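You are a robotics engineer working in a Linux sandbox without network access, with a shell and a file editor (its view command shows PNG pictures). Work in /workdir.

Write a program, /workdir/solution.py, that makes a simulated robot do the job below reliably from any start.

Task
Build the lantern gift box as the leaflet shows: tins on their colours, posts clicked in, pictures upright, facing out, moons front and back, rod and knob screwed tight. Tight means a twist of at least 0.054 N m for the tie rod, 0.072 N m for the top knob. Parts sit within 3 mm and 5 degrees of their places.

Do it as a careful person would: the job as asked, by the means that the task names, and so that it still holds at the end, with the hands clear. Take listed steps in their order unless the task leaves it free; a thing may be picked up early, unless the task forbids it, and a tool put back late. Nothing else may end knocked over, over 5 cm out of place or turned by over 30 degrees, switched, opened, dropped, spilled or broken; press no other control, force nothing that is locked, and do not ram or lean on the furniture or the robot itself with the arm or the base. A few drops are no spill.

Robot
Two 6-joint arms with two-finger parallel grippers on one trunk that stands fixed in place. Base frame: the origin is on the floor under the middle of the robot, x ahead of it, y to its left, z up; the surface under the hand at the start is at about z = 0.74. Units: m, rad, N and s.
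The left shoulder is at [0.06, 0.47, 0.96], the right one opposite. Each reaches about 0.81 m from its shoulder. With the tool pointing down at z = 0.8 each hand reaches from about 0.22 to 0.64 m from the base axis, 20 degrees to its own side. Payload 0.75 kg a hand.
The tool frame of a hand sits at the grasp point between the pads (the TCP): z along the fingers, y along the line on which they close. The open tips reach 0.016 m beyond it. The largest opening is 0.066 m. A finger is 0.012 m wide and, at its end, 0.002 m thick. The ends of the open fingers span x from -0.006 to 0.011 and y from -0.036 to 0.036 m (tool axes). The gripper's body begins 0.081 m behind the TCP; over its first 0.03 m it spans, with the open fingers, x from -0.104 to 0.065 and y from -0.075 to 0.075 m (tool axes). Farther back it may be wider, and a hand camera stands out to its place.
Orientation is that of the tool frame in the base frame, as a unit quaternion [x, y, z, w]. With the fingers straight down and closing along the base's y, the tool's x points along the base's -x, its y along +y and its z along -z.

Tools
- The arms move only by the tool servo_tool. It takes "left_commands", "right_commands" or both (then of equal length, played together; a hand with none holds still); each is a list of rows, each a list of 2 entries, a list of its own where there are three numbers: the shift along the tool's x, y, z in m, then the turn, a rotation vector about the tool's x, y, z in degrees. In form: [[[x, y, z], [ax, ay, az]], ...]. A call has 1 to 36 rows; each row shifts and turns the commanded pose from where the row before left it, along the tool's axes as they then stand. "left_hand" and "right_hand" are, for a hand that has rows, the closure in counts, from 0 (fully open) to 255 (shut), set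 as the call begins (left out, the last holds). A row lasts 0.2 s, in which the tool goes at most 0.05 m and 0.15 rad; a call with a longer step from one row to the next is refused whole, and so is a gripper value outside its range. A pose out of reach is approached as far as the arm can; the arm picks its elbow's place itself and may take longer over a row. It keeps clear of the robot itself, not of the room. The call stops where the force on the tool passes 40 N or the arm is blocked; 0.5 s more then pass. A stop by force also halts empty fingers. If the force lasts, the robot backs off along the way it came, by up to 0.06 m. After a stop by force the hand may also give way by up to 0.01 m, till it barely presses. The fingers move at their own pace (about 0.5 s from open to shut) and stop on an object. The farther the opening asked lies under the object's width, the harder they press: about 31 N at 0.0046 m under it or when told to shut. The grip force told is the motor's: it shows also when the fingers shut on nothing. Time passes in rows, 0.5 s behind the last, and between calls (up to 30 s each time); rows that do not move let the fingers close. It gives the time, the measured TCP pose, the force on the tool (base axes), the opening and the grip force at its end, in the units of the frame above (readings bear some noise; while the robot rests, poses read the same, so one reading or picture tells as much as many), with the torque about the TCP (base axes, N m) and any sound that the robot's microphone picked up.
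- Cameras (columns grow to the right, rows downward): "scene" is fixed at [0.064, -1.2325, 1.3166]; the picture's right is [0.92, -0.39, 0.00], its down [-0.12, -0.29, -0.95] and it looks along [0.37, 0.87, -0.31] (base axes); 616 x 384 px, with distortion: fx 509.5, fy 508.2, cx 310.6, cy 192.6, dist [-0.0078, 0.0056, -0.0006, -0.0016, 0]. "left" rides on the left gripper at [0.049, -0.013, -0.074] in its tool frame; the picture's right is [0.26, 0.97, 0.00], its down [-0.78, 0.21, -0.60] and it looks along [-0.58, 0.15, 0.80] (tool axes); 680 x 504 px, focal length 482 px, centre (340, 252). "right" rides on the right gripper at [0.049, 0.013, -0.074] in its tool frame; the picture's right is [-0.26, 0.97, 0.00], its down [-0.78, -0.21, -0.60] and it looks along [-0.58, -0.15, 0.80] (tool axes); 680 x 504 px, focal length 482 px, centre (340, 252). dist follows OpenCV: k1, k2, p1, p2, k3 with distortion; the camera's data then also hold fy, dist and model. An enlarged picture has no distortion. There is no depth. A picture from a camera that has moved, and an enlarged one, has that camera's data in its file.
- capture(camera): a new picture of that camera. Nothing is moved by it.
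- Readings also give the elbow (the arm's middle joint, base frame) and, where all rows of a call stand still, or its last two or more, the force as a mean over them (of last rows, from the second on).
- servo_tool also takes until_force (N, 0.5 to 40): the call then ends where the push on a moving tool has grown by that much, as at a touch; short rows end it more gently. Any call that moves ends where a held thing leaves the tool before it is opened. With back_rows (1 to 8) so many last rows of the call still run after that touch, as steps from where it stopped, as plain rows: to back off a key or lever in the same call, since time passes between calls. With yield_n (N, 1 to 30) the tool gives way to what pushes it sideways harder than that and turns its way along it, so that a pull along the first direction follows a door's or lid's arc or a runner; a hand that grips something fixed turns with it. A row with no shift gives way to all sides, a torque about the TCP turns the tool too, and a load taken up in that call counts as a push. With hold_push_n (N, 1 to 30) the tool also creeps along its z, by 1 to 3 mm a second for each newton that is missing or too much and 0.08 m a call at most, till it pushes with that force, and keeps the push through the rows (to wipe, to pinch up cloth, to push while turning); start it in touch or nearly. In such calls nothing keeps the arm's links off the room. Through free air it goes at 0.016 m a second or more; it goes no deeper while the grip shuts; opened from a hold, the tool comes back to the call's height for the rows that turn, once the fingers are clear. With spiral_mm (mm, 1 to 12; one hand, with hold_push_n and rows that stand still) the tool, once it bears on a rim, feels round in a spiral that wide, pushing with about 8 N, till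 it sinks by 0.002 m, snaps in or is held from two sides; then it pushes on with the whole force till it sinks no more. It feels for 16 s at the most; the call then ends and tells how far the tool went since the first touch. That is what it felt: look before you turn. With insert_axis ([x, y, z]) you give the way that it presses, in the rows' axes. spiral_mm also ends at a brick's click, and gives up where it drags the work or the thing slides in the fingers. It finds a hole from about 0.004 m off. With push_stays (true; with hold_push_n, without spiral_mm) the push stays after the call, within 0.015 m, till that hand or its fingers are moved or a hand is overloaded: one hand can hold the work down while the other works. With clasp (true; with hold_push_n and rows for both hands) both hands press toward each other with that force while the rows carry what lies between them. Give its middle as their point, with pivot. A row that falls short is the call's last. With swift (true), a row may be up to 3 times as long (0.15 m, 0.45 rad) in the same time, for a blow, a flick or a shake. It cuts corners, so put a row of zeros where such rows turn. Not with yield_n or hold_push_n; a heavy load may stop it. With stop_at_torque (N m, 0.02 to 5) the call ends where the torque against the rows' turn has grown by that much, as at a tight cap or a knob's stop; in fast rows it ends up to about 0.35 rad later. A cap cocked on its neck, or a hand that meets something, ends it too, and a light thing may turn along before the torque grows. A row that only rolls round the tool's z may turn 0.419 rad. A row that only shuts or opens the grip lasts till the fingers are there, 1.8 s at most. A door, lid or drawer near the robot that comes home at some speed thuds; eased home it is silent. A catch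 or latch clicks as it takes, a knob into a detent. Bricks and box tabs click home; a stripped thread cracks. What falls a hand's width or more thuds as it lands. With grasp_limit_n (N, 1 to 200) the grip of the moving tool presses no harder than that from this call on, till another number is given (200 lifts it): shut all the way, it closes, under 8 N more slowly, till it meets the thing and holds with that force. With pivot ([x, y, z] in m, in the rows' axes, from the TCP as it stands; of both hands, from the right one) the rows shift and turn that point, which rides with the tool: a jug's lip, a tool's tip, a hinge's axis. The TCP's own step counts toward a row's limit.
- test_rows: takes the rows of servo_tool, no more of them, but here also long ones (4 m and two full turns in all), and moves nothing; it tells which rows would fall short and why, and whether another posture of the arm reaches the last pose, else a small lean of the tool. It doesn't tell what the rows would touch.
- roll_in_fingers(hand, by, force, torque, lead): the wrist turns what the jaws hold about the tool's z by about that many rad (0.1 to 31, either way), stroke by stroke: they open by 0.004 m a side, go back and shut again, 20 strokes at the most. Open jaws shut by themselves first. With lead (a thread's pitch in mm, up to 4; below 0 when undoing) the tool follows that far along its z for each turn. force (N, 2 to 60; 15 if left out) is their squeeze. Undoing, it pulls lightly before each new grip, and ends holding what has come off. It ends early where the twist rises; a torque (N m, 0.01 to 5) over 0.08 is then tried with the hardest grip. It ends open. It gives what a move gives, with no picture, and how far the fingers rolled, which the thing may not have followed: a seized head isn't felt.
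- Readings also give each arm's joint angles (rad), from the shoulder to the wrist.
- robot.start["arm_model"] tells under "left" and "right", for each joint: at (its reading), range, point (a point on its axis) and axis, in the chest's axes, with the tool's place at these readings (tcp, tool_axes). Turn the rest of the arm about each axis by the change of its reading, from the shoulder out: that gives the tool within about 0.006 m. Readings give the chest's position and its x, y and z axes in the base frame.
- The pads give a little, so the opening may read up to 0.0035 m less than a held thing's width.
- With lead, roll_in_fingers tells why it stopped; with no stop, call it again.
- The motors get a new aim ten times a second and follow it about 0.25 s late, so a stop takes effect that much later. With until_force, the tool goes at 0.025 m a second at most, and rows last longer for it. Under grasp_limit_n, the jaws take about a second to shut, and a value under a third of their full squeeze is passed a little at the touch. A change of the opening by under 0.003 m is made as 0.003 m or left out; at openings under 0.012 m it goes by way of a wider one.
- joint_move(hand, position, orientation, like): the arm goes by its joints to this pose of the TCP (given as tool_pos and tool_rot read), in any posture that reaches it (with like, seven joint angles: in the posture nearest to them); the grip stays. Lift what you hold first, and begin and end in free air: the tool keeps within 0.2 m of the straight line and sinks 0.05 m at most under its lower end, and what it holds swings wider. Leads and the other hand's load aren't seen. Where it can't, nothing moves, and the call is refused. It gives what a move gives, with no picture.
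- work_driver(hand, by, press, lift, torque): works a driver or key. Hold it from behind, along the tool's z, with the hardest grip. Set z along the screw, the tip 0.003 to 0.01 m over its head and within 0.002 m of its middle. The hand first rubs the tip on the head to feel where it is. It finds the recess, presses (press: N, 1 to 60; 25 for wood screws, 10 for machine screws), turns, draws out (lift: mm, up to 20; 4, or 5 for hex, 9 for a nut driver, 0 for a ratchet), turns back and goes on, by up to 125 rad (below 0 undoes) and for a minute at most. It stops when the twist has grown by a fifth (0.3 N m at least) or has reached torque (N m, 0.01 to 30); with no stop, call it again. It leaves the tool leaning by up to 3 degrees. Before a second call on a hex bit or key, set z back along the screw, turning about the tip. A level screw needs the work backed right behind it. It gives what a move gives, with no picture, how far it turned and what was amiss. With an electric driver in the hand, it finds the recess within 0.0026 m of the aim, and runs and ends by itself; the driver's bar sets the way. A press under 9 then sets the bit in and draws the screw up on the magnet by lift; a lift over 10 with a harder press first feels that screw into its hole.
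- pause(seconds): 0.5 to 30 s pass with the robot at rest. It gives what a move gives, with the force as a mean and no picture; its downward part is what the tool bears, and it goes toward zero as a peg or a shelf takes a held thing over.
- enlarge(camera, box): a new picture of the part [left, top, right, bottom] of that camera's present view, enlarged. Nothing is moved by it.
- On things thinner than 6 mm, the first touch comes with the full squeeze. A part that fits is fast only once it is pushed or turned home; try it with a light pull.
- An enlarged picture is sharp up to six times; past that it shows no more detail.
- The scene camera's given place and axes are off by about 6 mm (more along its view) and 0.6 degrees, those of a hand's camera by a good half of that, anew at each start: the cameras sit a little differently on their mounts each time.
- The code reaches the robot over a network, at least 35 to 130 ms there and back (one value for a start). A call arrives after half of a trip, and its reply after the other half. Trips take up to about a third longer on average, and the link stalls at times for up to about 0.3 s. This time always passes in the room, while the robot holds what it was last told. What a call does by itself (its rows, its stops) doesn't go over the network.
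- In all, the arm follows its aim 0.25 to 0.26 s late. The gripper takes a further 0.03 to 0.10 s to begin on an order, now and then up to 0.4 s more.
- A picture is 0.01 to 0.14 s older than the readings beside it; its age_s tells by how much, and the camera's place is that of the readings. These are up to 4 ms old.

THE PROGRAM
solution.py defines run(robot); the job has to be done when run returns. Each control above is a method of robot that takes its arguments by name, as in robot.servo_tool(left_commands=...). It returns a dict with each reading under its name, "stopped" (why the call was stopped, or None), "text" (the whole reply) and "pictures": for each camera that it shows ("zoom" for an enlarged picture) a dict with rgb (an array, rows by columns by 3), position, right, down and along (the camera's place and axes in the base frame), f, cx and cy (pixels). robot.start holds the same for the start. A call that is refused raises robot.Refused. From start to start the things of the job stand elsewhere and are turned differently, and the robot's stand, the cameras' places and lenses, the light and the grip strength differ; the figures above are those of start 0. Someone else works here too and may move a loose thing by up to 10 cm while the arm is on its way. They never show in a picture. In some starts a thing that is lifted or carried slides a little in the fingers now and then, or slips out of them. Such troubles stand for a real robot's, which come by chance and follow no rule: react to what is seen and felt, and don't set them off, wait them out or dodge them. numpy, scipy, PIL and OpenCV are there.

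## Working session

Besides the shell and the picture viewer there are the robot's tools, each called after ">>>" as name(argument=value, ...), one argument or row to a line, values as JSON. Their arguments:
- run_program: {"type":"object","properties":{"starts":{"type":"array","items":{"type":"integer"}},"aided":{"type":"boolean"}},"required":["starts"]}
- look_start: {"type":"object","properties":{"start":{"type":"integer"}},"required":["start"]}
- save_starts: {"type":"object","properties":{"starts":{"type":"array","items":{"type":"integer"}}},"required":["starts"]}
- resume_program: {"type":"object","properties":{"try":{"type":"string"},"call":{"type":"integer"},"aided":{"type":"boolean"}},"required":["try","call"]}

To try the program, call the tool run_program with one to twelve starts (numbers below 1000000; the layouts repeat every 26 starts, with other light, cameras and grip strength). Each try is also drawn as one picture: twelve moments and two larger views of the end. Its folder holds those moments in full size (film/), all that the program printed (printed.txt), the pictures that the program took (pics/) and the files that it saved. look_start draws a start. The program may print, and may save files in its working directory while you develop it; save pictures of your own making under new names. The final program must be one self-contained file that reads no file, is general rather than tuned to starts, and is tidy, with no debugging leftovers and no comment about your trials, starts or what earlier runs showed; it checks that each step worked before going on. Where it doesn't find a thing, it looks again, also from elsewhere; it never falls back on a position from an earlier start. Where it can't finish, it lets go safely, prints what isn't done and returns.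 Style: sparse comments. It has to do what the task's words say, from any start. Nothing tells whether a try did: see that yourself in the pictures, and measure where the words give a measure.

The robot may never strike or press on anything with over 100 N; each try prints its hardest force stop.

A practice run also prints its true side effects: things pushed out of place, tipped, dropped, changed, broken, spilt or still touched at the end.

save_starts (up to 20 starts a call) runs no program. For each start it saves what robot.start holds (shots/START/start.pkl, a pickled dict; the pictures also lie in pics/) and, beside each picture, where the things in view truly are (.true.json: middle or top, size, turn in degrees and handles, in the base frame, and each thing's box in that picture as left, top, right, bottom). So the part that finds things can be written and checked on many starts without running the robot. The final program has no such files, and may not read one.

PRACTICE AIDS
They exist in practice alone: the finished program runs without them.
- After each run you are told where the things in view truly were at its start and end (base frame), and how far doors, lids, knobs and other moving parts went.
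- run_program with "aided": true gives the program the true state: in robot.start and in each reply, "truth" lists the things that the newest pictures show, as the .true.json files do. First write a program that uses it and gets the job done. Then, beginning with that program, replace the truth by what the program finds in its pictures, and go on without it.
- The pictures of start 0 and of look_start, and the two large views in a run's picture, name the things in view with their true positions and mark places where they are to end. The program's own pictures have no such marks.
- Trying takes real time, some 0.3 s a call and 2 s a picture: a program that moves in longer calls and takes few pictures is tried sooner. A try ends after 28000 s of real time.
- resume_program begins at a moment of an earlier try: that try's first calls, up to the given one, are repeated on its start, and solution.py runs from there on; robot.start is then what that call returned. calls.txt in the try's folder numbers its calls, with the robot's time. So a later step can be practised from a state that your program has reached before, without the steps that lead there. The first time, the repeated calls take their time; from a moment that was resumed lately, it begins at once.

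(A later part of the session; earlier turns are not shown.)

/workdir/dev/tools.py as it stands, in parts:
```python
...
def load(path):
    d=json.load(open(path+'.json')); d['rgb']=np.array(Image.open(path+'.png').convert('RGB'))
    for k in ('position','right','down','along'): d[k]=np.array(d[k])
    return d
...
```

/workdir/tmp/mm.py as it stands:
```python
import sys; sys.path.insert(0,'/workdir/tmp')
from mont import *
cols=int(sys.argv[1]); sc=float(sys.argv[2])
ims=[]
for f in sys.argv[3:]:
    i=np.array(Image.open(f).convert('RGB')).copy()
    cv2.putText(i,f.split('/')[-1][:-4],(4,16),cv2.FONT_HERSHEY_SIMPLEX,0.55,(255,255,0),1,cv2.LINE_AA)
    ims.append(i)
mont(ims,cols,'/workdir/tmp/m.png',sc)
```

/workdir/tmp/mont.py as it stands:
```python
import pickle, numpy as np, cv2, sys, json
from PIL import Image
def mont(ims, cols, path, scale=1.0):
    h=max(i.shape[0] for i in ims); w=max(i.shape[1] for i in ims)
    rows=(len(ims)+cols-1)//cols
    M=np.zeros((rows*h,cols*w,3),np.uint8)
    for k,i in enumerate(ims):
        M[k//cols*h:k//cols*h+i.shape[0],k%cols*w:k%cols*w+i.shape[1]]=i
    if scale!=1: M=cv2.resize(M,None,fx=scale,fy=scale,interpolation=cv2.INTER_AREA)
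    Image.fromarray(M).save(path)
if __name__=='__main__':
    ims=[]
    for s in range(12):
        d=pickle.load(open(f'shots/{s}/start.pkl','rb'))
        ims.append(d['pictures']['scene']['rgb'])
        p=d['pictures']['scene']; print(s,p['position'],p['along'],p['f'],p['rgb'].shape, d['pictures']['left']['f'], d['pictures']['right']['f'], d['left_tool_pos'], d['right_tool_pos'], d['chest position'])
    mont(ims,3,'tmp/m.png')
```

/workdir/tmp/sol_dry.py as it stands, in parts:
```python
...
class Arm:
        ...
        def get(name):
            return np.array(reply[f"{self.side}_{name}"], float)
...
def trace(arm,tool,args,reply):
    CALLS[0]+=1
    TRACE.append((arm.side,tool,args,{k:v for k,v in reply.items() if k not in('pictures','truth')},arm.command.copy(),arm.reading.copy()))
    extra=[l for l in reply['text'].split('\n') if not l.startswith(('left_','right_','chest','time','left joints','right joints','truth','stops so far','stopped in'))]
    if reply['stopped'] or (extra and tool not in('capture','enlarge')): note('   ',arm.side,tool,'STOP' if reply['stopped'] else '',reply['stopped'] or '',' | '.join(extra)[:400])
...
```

```bash
cd /workdir; cat > tmp/tr.py <<'E'
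import pickle,sys,numpy as np
np.set_printoptions(precision=3,suppress=True,linewidth=200)
T=pickle.load(open(f'/workdir/runs/{sys.argv[1]}/trace.pkl','rb'))
a=int(sys.argv[2]); b=int(sys.argv[3]) if len(sys.argv)>3 else None
for t in T[a:b]:
    r=t[3]; s=t[0]; print(s[0],len(t[2].get(s+'_commands',[])),r['time'],r[s+'_tool_pos'],r[s+'_opening'],r[s+'_wrist_force'],r[s+'_torque'],t[5].round(2),(t[4]-t[5]).round(3),'STOP' if r['stopped'] else '')
E
for r in 33 34 38; do python tmp/tr.py 046_start$r -7; echo; done; R=runs/046_start; python tmp/mm.py 3 0.8 ${R}33/s0569*.jpg ${R}34/s0529*.jpg ${R}38/s0608*.jpg ${R}33/film/11* ${R}48/s0587*take.jpg ${R}48/film/11*
```

```text
l 6 1027.8 [0.6651, 0.1342, 0.8735] 0.0082 [-8.7, 2.9, 2.8] [0.03, 0.2, 0.0] [ 0.34  1.04  0.73  0.81  0.91 -1.63] [ 0.001  0.008 -0.006  0.033 -0.013 -0.016] 
l 4 1029.2 [0.6592, 0.131, 0.8892] 0.0065 [-1.4, -0.2, -5.4] [-0.09, 0.12, -0.02] [ 0.35  1.01  0.71  0.78  0.95 -1.57] [-0.006  0.029  0.013  0.064 -0.058 -0.074] 
l 3 1030.4 [0.6596, 0.1307, 0.8902] 0.0041 [1.3, -0.2, -4.4] [-0.05, 0.04, -0.01] [ 0.35  1.01  0.71  0.78  0.95 -1.57] [-0.005 -0.021 -0.021  0.032 -0.009 -0.012] 
l 20 1035.4 [0.312, 0.3241, 0.8942] 0.002 [-0.2, 1.3, 10.4] [-0.2, 0.12, -0.04] [ 0.02 -0.07  2.5   1.08  0.92 -2.29] [ 0.32   1.059 -1.813 -0.268  0.024  0.705] 
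l 10 1037.9 [0.3078, 0.3194, 0.8748] 0.0017 [-1.3, 0.5, 0.7] [-0.01, -0.13, 0.02] [ 0.03  0.01  2.53  1.15  0.89 -2.39] [ 0.003 -0.03  -0.013 -0.043  0.013  0.064] STOP
l 3 1039.1 [0.3083, 0.3192, 0.874] 0.0017 [-7.2, 5.3, 33.1] [0.04, 0.1, 0.02] [ 0.03  0.01  2.53  1.16  0.89 -2.4 ] [-0.    -0.004  0.001 -0.003  0.002  0.014] 
l 3 1040.1 [0.3068, 0.3186, 0.8709] 0.0017 [0.9, -0.1, -3.3] [0.1, -0.1, 0.03] [ 0.04  0.02  2.53  1.16  0.89 -2.4 ] [ 0.011  0.031  0.015 -0.021 -0.018 -0.006] STOP

l 6 969.9 [0.6704, 0.3579, 0.8747] 0.007 [8.0, 0.1, 0.1] [0.06, 0.25, 0.13] [ 0.04  0.91  0.82  0.49  1.2  -1.75] [ 0.004  0.021 -0.042  0.016  0.002 -0.008] 
l 4 971.8 [0.6711, 0.3582, 0.9037] 0.0023 [-3.0, -0.3, -2.9] [-0.07, -0.07, 0.0] [ 0.04  0.89  0.76  0.47  1.27 -1.71] [ 0.005  0.037  0.024  0.028 -0.069 -0.047] 
l 3 973.0 [0.6722, 0.358, 0.9045] 0.002 [8.5, -0.1, -1.9] [0.07, 0.09, 0.01] [ 0.04  0.89  0.76  0.47  1.27 -1.72] [ 0.005  0.015 -0.04   0.012  0.007 -0.002] 
l 31 980.4 [0.2996, 0.3161, 0.8943] 0.002 [0.5, 2.3, 11.8] [-0.2, 0.1, -0.01] [ 0.28 -0.15  2.42  0.61  0.82 -1.68] [-0.231  1.061 -1.701 -0.119  0.457 -0.045] 
l 10 983.2 [0.306, 0.3211, 0.8789] 0.002 [-3.1, 0.4, 4.0] [0.06, 0.1, -0.02] [ 0.24 -0.11  2.45  0.69  0.75 -1.79] [ 0.038  0.015 -0.03  -0.054  0.064  0.062] STOP
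l 3 984.4 [0.3077, 0.3211, 0.8786] 0.0023 [-4.7, 7.8, 33.8] [0.06, 0.25, -0.03] [ 0.24 -0.11  2.45  0.69  0.74 -1.79] [-0.002 -0.     0.     0.002  0.008  0.004] 
l 3 985.4 [0.3027, 0.3191, 0.8737] 0.002 [1.4, -0.8, -0.8] [0.07, -0.05, 0.01] [ 0.25 -0.1   2.46  0.69  0.74 -1.79] [ 0.012  0.03   0.018 -0.013  0.003 -0.003] STOP

l 3 1036.5 [0.6751, 0.2714, 0.864] 0.0399 [13.0, -3.6, -2.1] [0.05, -0.07, 0.04] [ 0.22  0.91  0.86  0.37  1.   -1.56] [-0.005 -0.042  0.039  0.03  -0.023 -0.015] 
l 6 1040.2 [0.6731, 0.2719, 0.864] 0.0092 [4.2, -1.4, 0.0] [0.05, 0.25, 0.04] [ 0.22  0.91  0.85  0.36  1.01 -1.56] [-0.011 -0.044  0.04   0.034 -0.033 -0.028] 
l 4 1042.1 [0.6738, 0.2716, 0.8892] 0.0038 [-2.1, 0.0, -3.8] [0.01, -0.01, -0.01] [ 0.22  0.9   0.79  0.35  1.09 -1.53] [-0.011 -0.034  0.11   0.05  -0.115 -0.058] 
l 3 1043.3 [0.6748, 0.2712, 0.8912] 0.0034 [9.9, -2.3, -2.7] [0.02, 0.12, -0.02] [ 0.22  0.9   0.79  0.35  1.08 -1.53] [-0.011 -0.057  0.049  0.026 -0.035 -0.017] 
l 19 1047.9 [0.2953, 0.3213, 0.8831] 0.0018 [1.4, -0.3, 5.6] [-0.02, 0.14, -0.03] [ 0.29  0.01  2.26  0.45  1.05 -2.1 ] [-0.082  0.833 -1.424 -0.074  0.003  0.558] 
l 8 1050.2 [0.3152, 0.3101, 0.8771] 0.0027 [-2.7, -2.0, 32.3] [0.11, 0.08, 0.02] [ 0.28  0.07  2.22  0.51  1.01 -2.14] [ 0.003 -0.05   0.065 -0.031  0.023  0.011] 
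l 3 1051.2 [0.3147, 0.3106, 0.8747] 0.0034 [3.0, -0.9, 1.2] [0.23, 0.23, -0.1] [ 0.28  0.08  2.21  0.5   1.02 -2.15] [-0.011  0.041  0.039 -0.006 -0.016 -0.024] STOP
```

View /workdir/tmp/m.png

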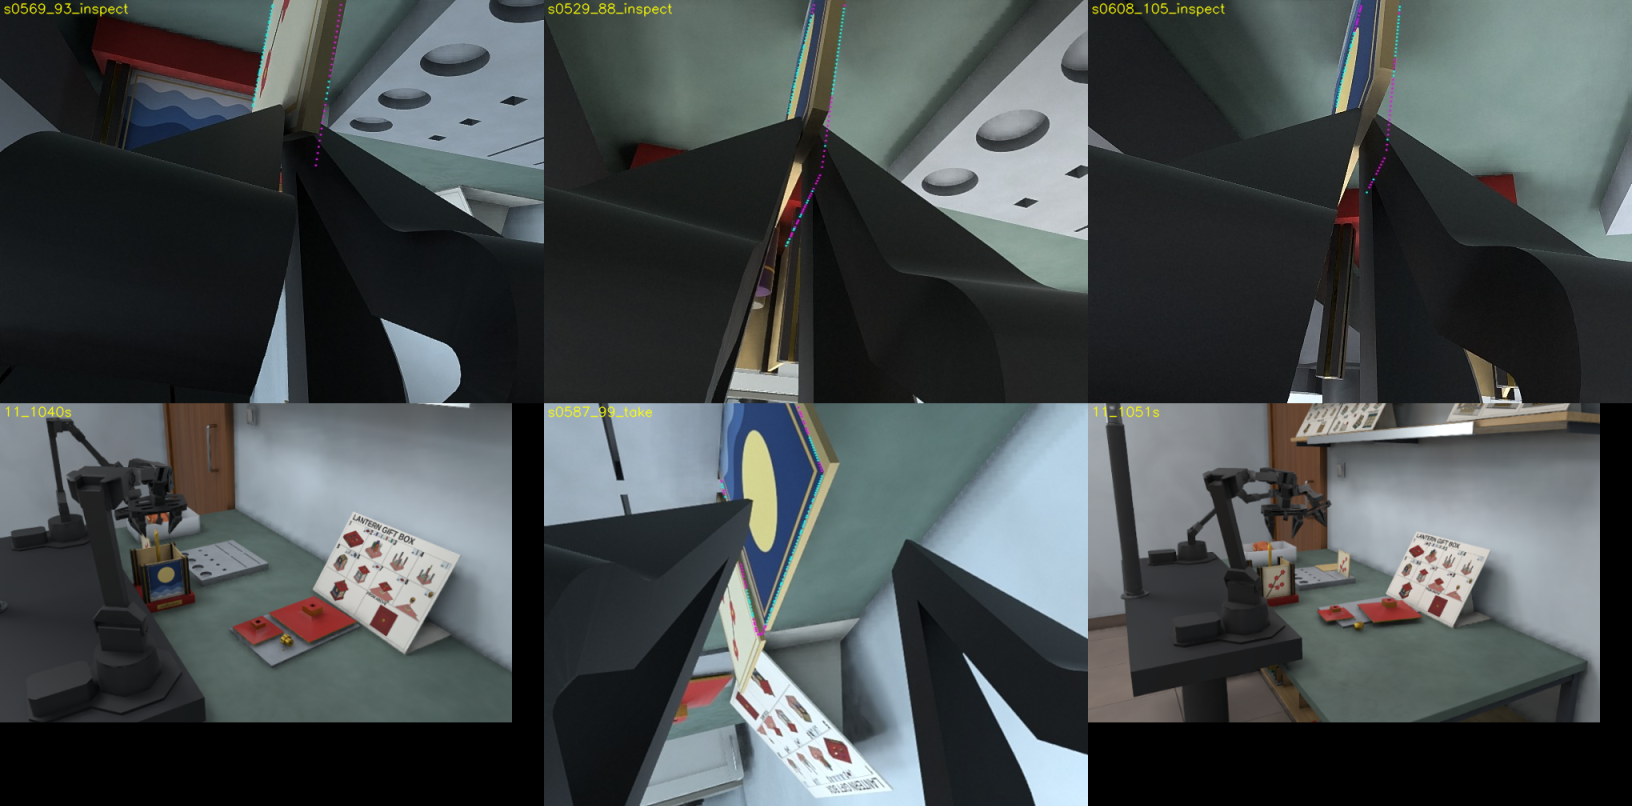

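```bash
cd /workdir && wc -l src/*.py && cat src/g_job.py
```

```text
   122 src/a_geom.py
   416 src/b_vision.py
   135 src/c_parts.py
   307 src/d_arm.py
   251 src/e_cell.py
   200 src/f_find.py
   492 src/g_job.py
    38 src/h_run.py
  1961 total
# ---------------------------------------------------------------- the job

BENCH = np.array([0.28, 0.002])  # where both hands reach the box with their fingers upright
SPOT = np.array([0.29, 0.25])  # free table beside it


class Mouth:
    """Where a corner of a held part, its toe, enters a hole. Poses are mm and degrees from there, x toward the toe."""

    def __init__(self, arm, part, base, goal, toe, depth, heading=None):
        self.arm, self.part, self.base = arm, part, base
        self.toe = level(*np.array(toe) * MM, np.arctan2(toe[1], toe[0]) if heading is None else heading)
        self.entry = shifted(goal, EZ * depth * MM) @ self.toe
        self.last, self.path = None, []

    @property
    def pose(self):
        return self.base.pose @ self.entry

    @property
    def state(self):
        return untwist(inv(self.pose) @ self.part.pose @ self.toe) / spread(1, 1)

    def tool(self, *x):
        return self.pose @ twist(np.r_[x, np.zeros(6 - len(x))] * spread(1, 1)) @ inv(self.part.T @ self.toe)

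    def hover(self, *x):
        self.arm.move(self.tool(*x), 0.005, still=2)
        self.arm.settle(self.tool(*x), self.pose[:3, 3], (1.2, 1.2, 2), 3)
        self.last = np.r_[self.state, 0, 0, 0]

    def push(self, *x, force=(0, 0, 0), wait=True, step=3.0):
        """Steers the toe toward a pose, with the arm's springs set to press it on with a force (N)."""
        x = np.r_[x, np.zeros(6 - len(x)), force]
        n = int(np.abs((x - self.last) * [1, 1, 1, 1, 1, 1, 3, 3, 1]).max() / step) + 1
        for y in np.linspace(self.last, x, n + 1)[1:]:
            strain = self.arm.strain(self.pose[:3, :3] @ y[6:], apply(self.pose, y[:3] * MM))
            self.path.append(self.arm.solve(self.tool(*y[:6])) + strain)
        self.last = x
        if wait:
            path, self.path = self.path, []
            if self.arm.follow(path, still=1, touching=True):
                self.last = np.r_[self.state, 0, 0, 0]
            note("      push", x[:6], x[6:], "->", self.state, self.arm.force)  #dbg
        return self.state


class Job(Kit):
    def way_to_bench(self):
        """Poses of the base on its way along the rack to the bench."""
        base, start = self.base, self.base.T
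        square_on = yaw_of(start) - wrap(yaw_of(start) - yaw_of(self.rack.T), np.pi / 2)
        end = level(*BENCH, TABLE + FEET, yaw_of(start) - wrap(yaw_of(start), np.pi / 2))
        x = apply(inv(self.rack.T), start[:3, 3])[0]
        skin = base.shape.skin[base.shape.skin[:, 2] > 0.01]

        def way(y):
            lane = [level(*apply(self.rack.T, (at, y, 0))[:2], TABLE + FEET, square_on) for at in (x - 0.02, min(x - 0.03, -0.225))]
            stops = [start, *lane, end] if x > -0.18 else [start, end]
            return [blend(a, b, s) for a, b in zip(stops, stops[1:])
                    for s in np.linspace(0, 1, int(norm(untwist(inv(a) @ b) * [1, 1, 1, 0, 0, 0.15]) / 0.012) + 2)[1:]]

        def room(poses):
            return [min(b.shape.gap(apply(inv(b.pose) @ T, skin), 0.03) for b in self.things if b is not base) for T in poses]
        return max((way(y) for y in np.arange(-0.24, -0.3, -0.01)), key=lambda poses: -np.mean(np.exp(-np.array(room(poses)) / 0.005)))

    def slide_base(self):
        """Pinches the web between two wells and slides the base to the bench."""
        arm, base, start, poses = self.right, self.base, self.base.T, self.way_to_bench()
        grips = []
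        for tilt, k, side in itertools.product((10, 20, 30, 36), range(4), (-1, 1)):
            G = level(0, 0, 0, k * np.pi / 2) @ frame(np.array([side * WELL - 3, 0, DECK + 5]) * MM, aim(0, tilt * DEG))
            path = [arm.chain.solve(T @ G, 0.0, 0.97) for T in [shifted(start, EZ * 0.04), start] + poses[::4] + poses[-1:]]
            if all(q is not None for q in path):
                grips.append((tilt + 20 * np.abs(path)[:, 3].max() + 3 * side, G, path[0]))
        if not grips:
            raise Trouble("the base is out of reach")
        _, G, above = min(grips, key=lambda g: g[0])
        arm.grip(0.042)
        self.travel(arm, above)
        if not self.confirm(arm, base):
            raise Missing(base)
        arm.settle(shifted(start @ G, EZ * 0.022), within=(2, 2, 3))
        arm.move(start @ G, 0.005)
        arm.settle(start @ G, within=(2, 2, 1.5))
        arm.grip(0.0)
        note("pinch", arm.opening, arm.force)  #dbg
        path = [arm.q]
        for T in poses:
            path.append(arm.solve(shifted(T @ G, EZ * 0.002), path[-1]))
        stopped = arm.follow(path[1:])
        note("dragged", stopped, arm.force, untwist(inv(poses[-1] @ G) @ arm.pose) / spread(1, 1))  #dbg
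        if not stopped:
            arm.settle(frame((*(poses[-1] @ G)[:2, 3], arm.pose[2, 3]), (poses[-1] @ G)[:3, :3]), within=(3, 3, 9), tries=3)
        T = arm.pose @ inv(G)
        self.calibration.forget(base)
        base.T = level(*T[:2, 3], TABLE + FEET, yaw_of(T))
        arm.ease()
        arm.grip(0.036)
        arm.move(shifted(arm.pose, EZ * 0.05))
        arm.grip(0.066)

    def bench(self):
        """Measures the base at the bench with both arms."""
        for arm, side in ((self.right, 1), (self.left, -1)):
            looks = [((70 * side,), 0.28, (15,)), ((130 * side, 120 * side), 0.28, (10,))]
            self.calibrate(arm, self.base, [self.base], EZ * DECK * MM, looks, 1)
            if arm is self.right:
                self.rest(arm)

    def take(self, arm, part, options, width, opening, lifts, release=None, axial=False):
        """Picks a part up by the best of the options; gives the grip and the place that go with it."""
        G, place = self.choose(arm, part, options, opening, lifts, release)
        T = part.pose @ G
        back = (-T[:3, 2] if axial else EZ) * (apply(part.pose, part.shape.skin)[:, 2].max() - T[2, 3] + 0.026)
        arm.grip(opening)
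        self.travel(arm, arm.solve(shifted(T, back), np.zeros(6)))
        if not self.confirm(arm, part):
            raise Missing(part)
        T = part.pose @ G
        arm.settle(shifted(T, back), within=(1.5, 1.5, 6), tries=3)
        arm.move(T, 0.01, still=2)
        arm.settle(T, within=(1.5, 1.5, 3), tries=3)
        before = arm.pose
        arm.grip(0.0, 10 if part.name == "panel" and abs(G[0, 2]) > 0.1 else 200)
        note("   gripped", arm.opening / MM, untwist(inv(before) @ arm.pose) / spread(1, 1))  #dbg
        if arm.opening < 0.4 * width:
            raise Trouble(f"the {part.name} isn't in the fingers")
        part.attach(arm.hand)
        arm.load = part
        arm.move(shifted(arm.pose, EZ * lifts[0]), 0.01)
        return G, place

    def release(self, arm, goal, opening, lift):
        arm.ease()
        arm.grip(opening)
        arm.load.parent, arm.load.T = self.base, goal
        arm.load = None
        arm.move(shifted(arm.pose, EZ * lift), 0.015, still=0)

    def observe(self, arm, points, poses, stay=True):
        """Puts the other hand's camera where it sees the points and stays out of the way of these poses."""
        closing = np.arctan2(poses[0][1, 1], poses[0][0, 1]) / DEG
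        side = 1 if arm is self.left else -1
        azimuths = sorted(range(20, 170, 10), key=lambda a: abs(wrap(side * a - closing, 180)) + 0.6 * abs(a - 90))
        ghosts = [body for T in poses for body in arm.ghost(arm.solve(T, np.zeros(6)))]
        self.travel(arm.mate, self.viewpoint(arm.mate, points, side * np.array(azimuths), (0.27, 0.32, 0.38), (15, 25, 5), (arm.load,), ghosts, stay), still=4)

    def ease_of(self, arm, poses, ignore=(), opening=None):
        """Room and comfort of the arm at these poses; higher is better."""
        joints = [arm.chain.solve(T, 0.0, 0.98) for T in poses]
        if any(q is None for q in joints):
            return -np.inf
        return min(self.gap(arm, q, [*ignore, *arm.mate.bodies], opening, 0.01, False) / MM
                   - abs(q[3]) - 3 * arm.chain.stretch(T) - 4 * max(0, 0.7 - q[4]) for q, T in zip(joints, poses))

    def lead_in(self, arm, part, goal, depth, toes, lean, dip):
        """Dips a leaning part's lowest corner into its hole, draws it against the wall, and rights it there."""
        mouth = max((Mouth(arm, part, self.base, goal, toe, depth) for toe in toes),
                    key=lambda m: self.ease_of(arm, [m.tool(-4.5, 0, 25, 0, lean), m.tool(0, 0, 0, 0, lean)], [self.base]))
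        note("   lean toward", mouth.pose[:3, 0])  #dbg
        hole = apply(self.base.pose @ goal, EZ * depth * MM)
        points = [hole + EZ * z + 0.008 * np.array([a, b, 0]) for a, b in CORNERS for z in (0.002, 0.02, 0.04)]
        self.travel(arm, arm.solve(mouth.tool(-4.5, 0, 15, 0, lean), np.zeros(6)))
        self.observe(arm, points, [mouth.tool(5, 0, -3, 0, lean), mouth.tool(0, 0, -depth)])
        for attempt in range(5):
            self.watch(arm, part)
            mouth.hover(-4.5, 0, 5, 0, lean)
            mouth.push(-4.5, 0, -dip, 0, lean)
            mouth.push(0, 0, -dip - 0.5, 0, lean, wait=False)
            for push in (1.2, 2.2, 3.2):
                if mouth.push(0, 0, -dip - 0.5, 0, lean, force=(push, 0, -1.5))[0] > -1.5:
                    break
            mouth.push(0, 0, -dip - 1, 0, 0.7 * lean, force=(1.5, 0, -3.5), wait=False)
            mouth.push(0, 0, -dip - 2, force=(1.5, 0, -3.5), wait=False)
            for sway in ((0, -2), (2, 0), (-2, 0), (0, 2), (0, -3.5)):
                if mouth.push(0, 0, -8, *sway, force=(0.8, 0, -3))[2] < -5:
                    return mouth
            arm.ease()
            arm.move(shifted(arm.pose, EZ * 0.012), 0.004, still=3)
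        raise Trouble(f"the {part.name} doesn't go in")

    def place_tin(self, i):
        arm, tin, goal = self.left, self.tins[i], frame(self.wells[i])
        grips = [(tilt, frame(EZ * (TIN_HEIGHT - 12) * MM, aim(heading * DEG, tilt * DEG))) for heading in (-60, -30, 0, 30) for tilt in (5, 15, 25)]
        places = [self.base.pose @ goal @ level(0, 0, 0, k * np.pi / 4) for k in range(8)]
        G, place = self.take(arm, tin, [(*grip, place) for grip in grips for place in places], 0.04, 0.056, (0.04, 0.1), 0.05)
        goal = inv(self.base.pose) @ place
        mouth = self.lead_in(arm, tin, goal, WELL_DEPTH, [rot(EZ * k * np.pi / 4) @ (20, 0, 0) for k in range(8)], 10, 4)
        mouth.push(0, 0, -WELL_DEPTH, force=(0, 0, -2))
        self.watch(arm, tin)
        note("   seen", mouth.state)  #dbg
        self.release(arm, goal, 0.05, 0.05)

    def place_post(self, i):
        arm, post = self.left, self.posts[i]
        a, b = sorted(CORNERS, key=lambda c: -apply(self.base.pose, (*c, 0)) @ [0.2, 1, 0])[i]
        goal = frame(np.array([a * SOCKET, b * SOCKET, DECK - TENON]) * MM)
        grips = [(tilt + h / 3, frame(EZ * h * MM, aim(heading * DEG, tilt * DEG))) for heading in (-90, 0, 90) for tilt in (0, 5, 12, 20, 28) for h in (90, 110, 125)]
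        places = [self.base.pose @ goal @ level(0, 0, 0, k * np.pi / 2) for k in range(4)]
        G, place = self.take(arm, post, [(*grip, place) for grip in grips for place in places], 0.018, 0.034, (0.045, 0.08))
        goal = inv(self.base.pose) @ place
        mouth = self.lead_in(arm, post, goal, TENON, square(5.9, 0), 15, 2.4)
        arm.snapped = False
        for force in (8, 13, 18, 23, 28):
            if mouth.push(0, 0, -TENON, force=(0, 0, -force))[2] < -TENON - 4 or arm.snapped:
                break
        note("   snapped", arm.snapped, force, mouth.state)  #dbg
        self.release(arm, goal, 0.034, 0.17 - G[2, 3])
        if not arm.snapped:
            self.press_home(arm, post)

    def press_home(self, arm, post):
        """Presses on a post's top with the shut fingers till it clicks."""
        top, R = apply(post.pose, EZ * POST_HEIGHT * MM), arm.pose[:3, :3]
        T = frame(top - R @ FINGERTIP, R)
        arm.grip(0.0)
        arm.move(shifted(T, EZ * 0.008), 0.005, still=2)
        arm.settle(shifted(T, EZ * 0.008), top + EZ * 0.008, (1, 1, 3), 4)
        arm.follow(arm.line(T, 0.003), touching=True)
        for force in (8, 14, 20, 26, 32):
            if not arm.snapped and arm.follow([arm.solve(T) + arm.strain(-force * EZ, top)], touching=True):
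                break
        note("   pressed", arm.snapped, force, arm.force, untwist(inv(T) @ arm.pose) / spread(1, 1))  #dbg
        arm.ease()
        arm.move(shifted(arm.pose, EZ * 0.025), 0.015, still=0)
        if not arm.snapped:
            raise Trouble("a post doesn't click")

    def seek(self, mouth):
        """Rubs a held nut over the end of its screw till it drops on."""
        arm, part = mouth.arm, mouth.part
        for attempt in range(8):
            self.watch(arm, part)
            mouth.hover(0, 0, 3)
            mouth.push(0, 0, 0, wait=False)
            depth = mouth.push(0, 0, -0.5, force=(0, 0, -2))[2]
            for n, x in enumerate((0, 0.8, 1.6, 0, -0.8, -1.6)):
                if depth > -1.3:
                    depth = mouth.push(x, 2.5 * (-1) ** n, -1, force=(0, 0.7 * (-1) ** n, -2), step=1.5)[2]
            mouth.push(0, 0, -2.5, force=(0, 0, -2))
            self.watch(arm, part)
            note("   seen", mouth.state)  #dbg
            if mouth.state[2] < -1.5 and norm(mouth.state[:2]) < 1.2:
                return
            arm.ease()
            arm.move(shifted(arm.pose, EZ * 0.008), 0.004, still=2)
        raise Trouble(f"the {part.name} doesn't find its thread")

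    def screw(self, arm, goal, width, free_run, tight, squeeze=200):
        """Screws the held part down; near its seat in short strokes, since slipping fingers soon wander off it."""
        part, height = arm.load, arm.pose[2, 3]
        part.parent, part.T, arm.load = self.base, goal, None
        turned, running, twists = 0.0, [], []

        def centre(within):
            arm.settle(frame((*self.base.place[:2], height), aim(yaw_of(arm.pose @ frame(R=aim(0).T)))), within=(within, within, 4), tries=3)
        while turned < free_run + 14:
            turn, before = min(2.7 - arm.wound, max(0.45, free_run - turned)), arm.wound
            if turn > 0.5:
                if arm.roll(turn, turn / (2 * np.pi) * MM, 0.2, stop_at_torque=0.04):
                    free_run = min(free_run, turned + 6)
                else:
                    running.append(arm.torque[2])
            else:
                arm.roll(turn, 0.0, 0.06)
                twists.append(arm.torque[2] - np.median(running or [0.1]))
            turned += arm.wound - before
            note("   turned", round(turned, 2), arm.torque[2], arm.opening, np.array(twists[-1:]))  #dbg
            arm.grip(width + 0.02)
            if len(twists) > 3 and np.mean(twists[-4:]) > 0.8 * tight and sorted(twists)[-2] > 1.3 * tight:
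                return
            if arm.wound > 2.1:
                centre(3)
                arm.roll(-2.7 - arm.wound)
            centre(1.3)
            arm.grip(0.0, squeeze)
            arm.follow([arm.q + arm.strain(-4 * EZ, arm.pose[:3, 3])], touching=True, still=0)
        arm.grip(width + 0.02)
        if np.mean(twists[-12:]) < 0.7 * tight:
            raise Trouble(f"the {part.name} doesn't get tight")

    def place_rod(self):
        arm, rod = self.left, self.rod
        square_on = wrap(yaw_of(self.base.T), np.pi / 2)
        foot = apply(self.base.pose, EZ * DECK * MM)
        options = [(h / 3, frame(EZ * h * MM, aim(heading * DEG)), level(*foot, square_on - heading * DEG))
                   for heading in range(-180, 180, 15) for h in (150, 170, 190)]
        G, place = self.take(arm, rod, options, 0.012, 0.034, (0.035, 0.08))
        goal = inv(self.base.pose) @ place
        mouth = Mouth(arm, rod, self.base, goal, (0, 0, 0), STUD, square_on - yaw_of(place))
        self.travel(arm, arm.solve(mouth.tool(0, 0, 75), np.zeros(6)))
        self.observe(arm, [mouth.pose[:3, 3] + EZ * z + 0.004 * np.array([a, b, 0]) for a, b in CORNERS for z in (0.002, 0.02, 0.04)], [mouth.tool(0)])
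        self.watch(arm, rod)
        mouth.hover(0, 0, 10)
        self.seek(mouth)
        self.screw(arm, goal, 0.012, 35, 0.054)
        arm.move(shifted(arm.pose, EZ * (0.245 - G[2, 3])), 0.015, still=0)

    @staticmethod
    def edge_grip(offset, tilt, slant=0.0, depth=9):
        """On a panel's top edge, the hand tilted in the panel's plane and slanted out of it."""
        return frame(np.array([0, offset, PANEL_HEIGHT - depth]) * MM, rot(-EY * slant * DEG) @ aim(-np.pi / 2, tilt * DEG))

    def fetch_panel(self, arm, panel):
        """Draws a panel from the rack; a slanted grip is a light one, which lets it swing into line as it comes free."""
        shapes = list(itertools.product((20, 40), (25, 35, 45), range(0, 50, 3)))
        options = [(2 * slant, self.edge_grip(offset, tilt, slant), None) for offset, tilt, slant in shapes]
        G, _ = self.take(arm, panel, options, 0.002, 0.04, (0.028, 0), axial=True)
        offset, tilt, slant = next(shape for shape, option in zip(shapes, options) if option[1] is G)
        note("   grip", offset, tilt, slant)  #dbg
        note("   lifted", arm.opening / MM, arm.force)  #dbg
        arm.grip(0.0)
        panel.T = inv(self.edge_grip(offset, tilt))

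    def regrip(self, arm, panel, G):
        """Stands the panel on the table, where the loosened fingers keep it upright while they shift along it."""
        spots = [level(*SPOT + [0, y], TABLE, yaw * DEG) for y in (-0.03, 0.03) for yaw in range(-90, 91, 30)]
        spot = max(spots, key=lambda S: self.ease_of(arm, [S @ blend(inv(panel.T), G, s) for s in (0, 0.5, 1)], opening=0.013))
        note("   spot", spot[:3, 3], yaw_of(spot) / DEG)  #dbg
        self.travel(arm, arm.solve(shifted(spot, EZ * 0.02) @ inv(panel.T), np.zeros(6)))
        self.inspect(arm, panel)
        arm.move(spot @ inv(panel.T), 0.005, still=2)
        arm.settle(spot @ inv(panel.T), spot[:3, 3], (2, 2, 2), 2)
        arm.ease()
        arm.grip(0.013)
        arm.move(spot @ G, 0.01, still=2)
        arm.settle(spot @ G, within=(1.5, 1.5, 2), tries=3)
        panel.T = inv(arm.pose) @ spot
        arm.grip(0.0)
        panel.T = self.flush(panel.T)
        arm.move(shifted(arm.pose, EZ * 0.03), 0.01)
        self.inspect(arm, panel)

    @staticmethod
    def flush(T):
        """A flat part's pose in the hand once the fingers have shut on it."""
        turned = frame(R=swing(T[:3, 0], EY * np.sign(T[1, 0]))) @ T
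        return shifted(turned, -EY * turned[1, 3])

    def inspect(self, arm, part):
        view = arm.capture()
        loose = Loose(part, (4, 0.3, 4), (0.3, 4, 0.3), inv(part.T))
        fit = Fit([view], [part], [loose], self.scene, (20, 12, 6, 3, 2))
        note("   inspect", part.name, arm.opening / MM, fit.support(), loose.offset / spread(1, 1), np.sqrt(np.diag(fit.covariance(part))) / spread(1, 1))  #dbg
        snap(view, [part], self.scene, "inspect")  #dbg
        loose.undo()

    def find_grooves(self, mouth, tip):
        """One low corner of the panel finds its groove first, then the other."""
        mouth.hover(-2, 0, 4, 0, tip)
        mouth.push(-2, 0, 0, 0, tip, wait=False)
        if not any(mouth.push(-2, y, -2, 0, tip, force=(0, 0.25 * y, -2), step=1.5)[2] < -2.5 for y in (0, 2.5, -2.5)):
            return False
        if not any(mouth.push(0.5, y, -7, 0, tip, force=(1.2, 0.2 * y, -1.5), step=1.5)[0] > -2 for y in (0, 2.5, -2.5)):
            return False
        for yaw in (0, 1.5, -1.5, 2.5, -2.5):
            state = mouth.push(0.5, 0, -9, 0, 0.5, yaw, force=(1.0, 0, -2), step=1.0)
            if state[2] + 2.1 * state[4] < -3:
                break
        self.watch(mouth.arm, mouth.part)
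        x, y, z, _, tip, yaw = mouth.state
        note("   seen", mouth.state)  #dbg
        return max(z, z + 2.1 * tip) < -2 and max(abs(x), abs(y), abs(y - 2.1 * yaw)) < 2.5

    def slot_panel(self, arm, panel, goal):
        depth, tip = POST_HEIGHT - TENON, 3.0
        mouth = max((Mouth(arm, panel, self.base, goal, (0, y, 0), depth) for y in (-60.4, 60.4)),
                    key=lambda m: self.ease_of(arm, [m.tool(-2, 0, 12, 0, tip)]))
        self.travel(arm, arm.solve(mouth.tool(-2, 0, 12, 0, tip), np.zeros(6)))
        points = [apply(mouth.pose, np.array([x, y, z]) * MM) for x in (5, -10, -110, -126) for y in (-4, 4) for z in (2, 40)]
        self.observe(arm, points, [mouth.tool(0, 0, 10), mouth.tool(0, 0, -depth)], False)
        for attempt in range(6):
            self.watch(arm, panel)
            if self.find_grooves(mouth, tip):
                break
            arm.ease()
            arm.move(shifted(arm.pose, EZ * (8 - min(mouth.state[2], 0)) * MM), 0.004, still=2)
        else:
            raise Trouble("a panel doesn't find its grooves")
        mouth.push(0, 0, -20, force=(0, 0, -1.5), step=5)
        for z in (-45, -70, -95, -115, 5 - depth):
            arm.move(mouth.tool(0, 0, z), 0.006)
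            note("      slide", mouth.state, arm.force)  #dbg
        self.watch(arm, panel)
        note("   seen", mouth.state)  #dbg
        self.release(arm, goal, 0.02, 0.04)

    def place_panel(self, i):
        arm, panel = self.left, self.panels[i]
        sides = [level(0, 0, 0, k * np.pi / 2) @ frame(np.array([-SOCKET, 0, DECK]) * MM) for k in range(4)]
        sides = [T for T in sides if (abs(T[:3, 0] @ self.front) > 0.5) == (panel in self.moons)
                 and not any(other.parent is self.base and np.allclose(other.T, T) for other in self.panels)]
        goal = min(sides, key=lambda T: apply(self.base.pose @ T, (0, 0, 0)) @ [-1, 1, 0])
        note("   side", apply(self.base.pose @ goal, (0, 0, 0)))  #dbg
        self.fetch_panel(arm, panel)
        place = self.base.pose @ goal
        grips = [self.edge_grip(offset, tilt) for offset in (-15, 0, 15) for tilt in (-35, -25, 25, 35, 45, 52)]
        G = max(grips, key=lambda G: self.ease_of(arm, [shifted(place @ G, EZ * h) for h in (0.003, 0.145)], [panel], 0.012))
        self.regrip(arm, panel, G)
        self.slot_panel(arm, panel, goal)

    def place_roof(self, roof, size, rest):
        """Threads a roof over the rod, down to what it rests on, so many mm above the deck."""
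        arm, depth = self.right, ROD_HEIGHT - rest
        self.find_roofs([roof])
        _, _, eave, collar, foot, _ = size
        goal, opening = frame(EZ * (DECK + rest - eave) * MM), (2 * collar + 20) * MM
        turns = [level(0, 0, 0, k * np.pi / 2) for k in range(4)]
        options = [(tilt, A @ frame(EZ * (foot + 17) * MM, aim(0, tilt * DEG)), self.base.pose @ goal @ B)
                   for A in turns for B in turns for tilt in range(5, 35, 5)]
        G, place = self.take(arm, roof, options, 2 * collar * MM, opening, (0.06, (depth + 25) * MM))
        goal = inv(self.base.pose) @ place
        mouth = Mouth(arm, roof, self.base, goal, (0, 0, eave), depth, 0.0)
        self.travel(arm, arm.solve(mouth.tool(0, 0, eave + 14), np.zeros(6)))
        points = [self.base.place + np.array(p) * MM for z in (DECK + 70, DECK + 135, DECK + ROD_HEIGHT + 20) for p in square(80, z)]
        self.observe(arm, points, [mouth.tool(0, 0, 20), mouth.tool(0, 0, -depth)], False)
        cross = np.array([(0, 0), (1, 0), (0, 1), (-1, 0), (0, -1)])
        for attempt in range(4):
            self.watch(arm, roof)
            mouth.hover(0, 0, 4)
            if (any(mouth.push(x, y, -5, force=(0.2 * x, 0.2 * y, -1))[2] < -3 for x, y in 3 * cross)
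                    and any(mouth.push(x, y, -22, force=(0.2 * x, 0.2 * y, -1.5))[2] < -18 for x, y in 1.5 * cross)):
                break
            arm.ease()
            arm.move(shifted(arm.pose, EZ * (8 - min(mouth.state[2], 0)) * MM), 0.004, still=2)
        else:
            raise Trouble(f"the {roof.name} doesn't go over the rod")
        rim = eave - depth
        for z in np.linspace(-22, rim + 6, int(depth / 25) + 1)[1:]:
            arm.move(mouth.tool(0, 0, z), 0.006)
            note("      slide", mouth.state, arm.force)  #dbg
        for attempt in range(3):
            self.watch(arm, roof)
            mouth.last = np.r_[mouth.state, 0, 0, 0]
            if any(mouth.push(0, 0, rim - 3, 0, 0, yaw, force=(0, 0, -1.5), step=1.5)[2] < rim - 2 for yaw in (0, 1, -1, 2, -2, 3, -3)):
                mouth.push(0, 0, -depth, force=(0, 0, -3))
            self.watch(arm, roof)
            note("   seen", mouth.state)  #dbg
            if mouth.state[2] < 2.5 - depth:
                break
            arm.ease()
            arm.move(shifted(arm.pose, EZ * 0.005), 0.004, still=2)
        else:
            raise Trouble(f"the {roof.name} doesn't settle")
        self.release(arm, goal, opening, (depth - foot + 30) * MM)

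    def stand_knob(self):
        """Takes the lying knob with the hand tilted one way, and stands it on the table with the hand tilted the other."""
        arm, knob = self.right, self.knob
        middle, axis = apply(knob.T, KNOB_MIDDLE), knob.T[:3, 2]
        side = unit(np.cross(EZ, axis))
        R = np.c_[np.cross(side, axis), side, axis]
        knob.T = frame(middle - R @ KNOB_MIDDLE, R)

        def grip(tilt, roll):
            R = aim(0, tilt * DEG, roll)
            return frame(KNOB_MIDDLE - 0.009 * R[:, 2], R)
        spots = [level(0.31, y, TABLE, yaw * DEG) for y in (-0.27, -0.35) for yaw in range(0, 360, 30)]
        options = [(0, G, spot) for G in (grip(52, 0), grip(40, np.pi)) for spot in spots]
        lying = level(0.36, -0.3, TABLE + 0.0144, -2.5) @ frame(R=rot(EY * np.pi / 2)) @ frame(-KNOB_MIDDLE)
        options += [(200, grip(90, roll), lying) for roll in (0, np.pi)]
        G, place = self.take(arm, knob, options, 0.029, 0.056, (0.05, 0.04))
        self.travel(arm, arm.solve(shifted(place, EZ * 0.02) @ inv(knob.T), np.zeros(6)))
        T = shifted(place, EZ * -0.001) @ inv(knob.T)
        arm.move(T, 0.005, still=2)
        arm.settle(T, place[:3, 3], (3, 3, 1.5), 2)
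        self.release(arm, inv(self.base.pose) @ place, 0.056, 0.05)
        knob.attach(None)

    def place_knob(self):
        arm, knob = self.right, self.knob
        self.find_knob()
        for attempt in range(4):
            if knob.T[2, 2] < 0.9:
                self.stand_knob()
                if not self.study_knob(apply(knob.T, KNOB_MIDDLE)):
                    self.find_knob()
        if knob.T[2, 2] < 0.9:
            raise Trouble("the knob won't stand")
        knob.T = frame(apply(knob.T, KNOB_MIDDLE) - KNOB_MIDDLE)
        square_on = wrap(yaw_of(self.base.T), np.pi / 2)
        foot = apply(self.base.pose, EZ * (DECK + KNOB_SEAT) * MM)
        options = [(0, frame(EZ * 0.028, aim(heading * DEG)), level(*foot, square_on - heading * DEG)) for heading in range(-180, 180, 15)]
        G, place = self.take(arm, knob, options, 0.029, 0.056, (0.04, 0.02))
        goal = inv(self.base.pose) @ place
        mouth = Mouth(arm, knob, self.base, goal, (0, 0, 0), ROD_HEIGHT - KNOB_SEAT, square_on - yaw_of(place))
        self.travel(arm, arm.solve(mouth.tool(0, 0, 12), np.zeros(6)))
        self.observe(arm, [mouth.pose[:3, 3] + np.array(p) * MM for z in (-30, -5, 20) for p in square(16, z)], [mouth.tool(0)], False)
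        self.seek(mouth)
        self.screw(arm, goal, 0.029, 39, 0.072, 14)
        arm.move(shifted(arm.pose, EZ * 0.03), 0.015, still=0)
```

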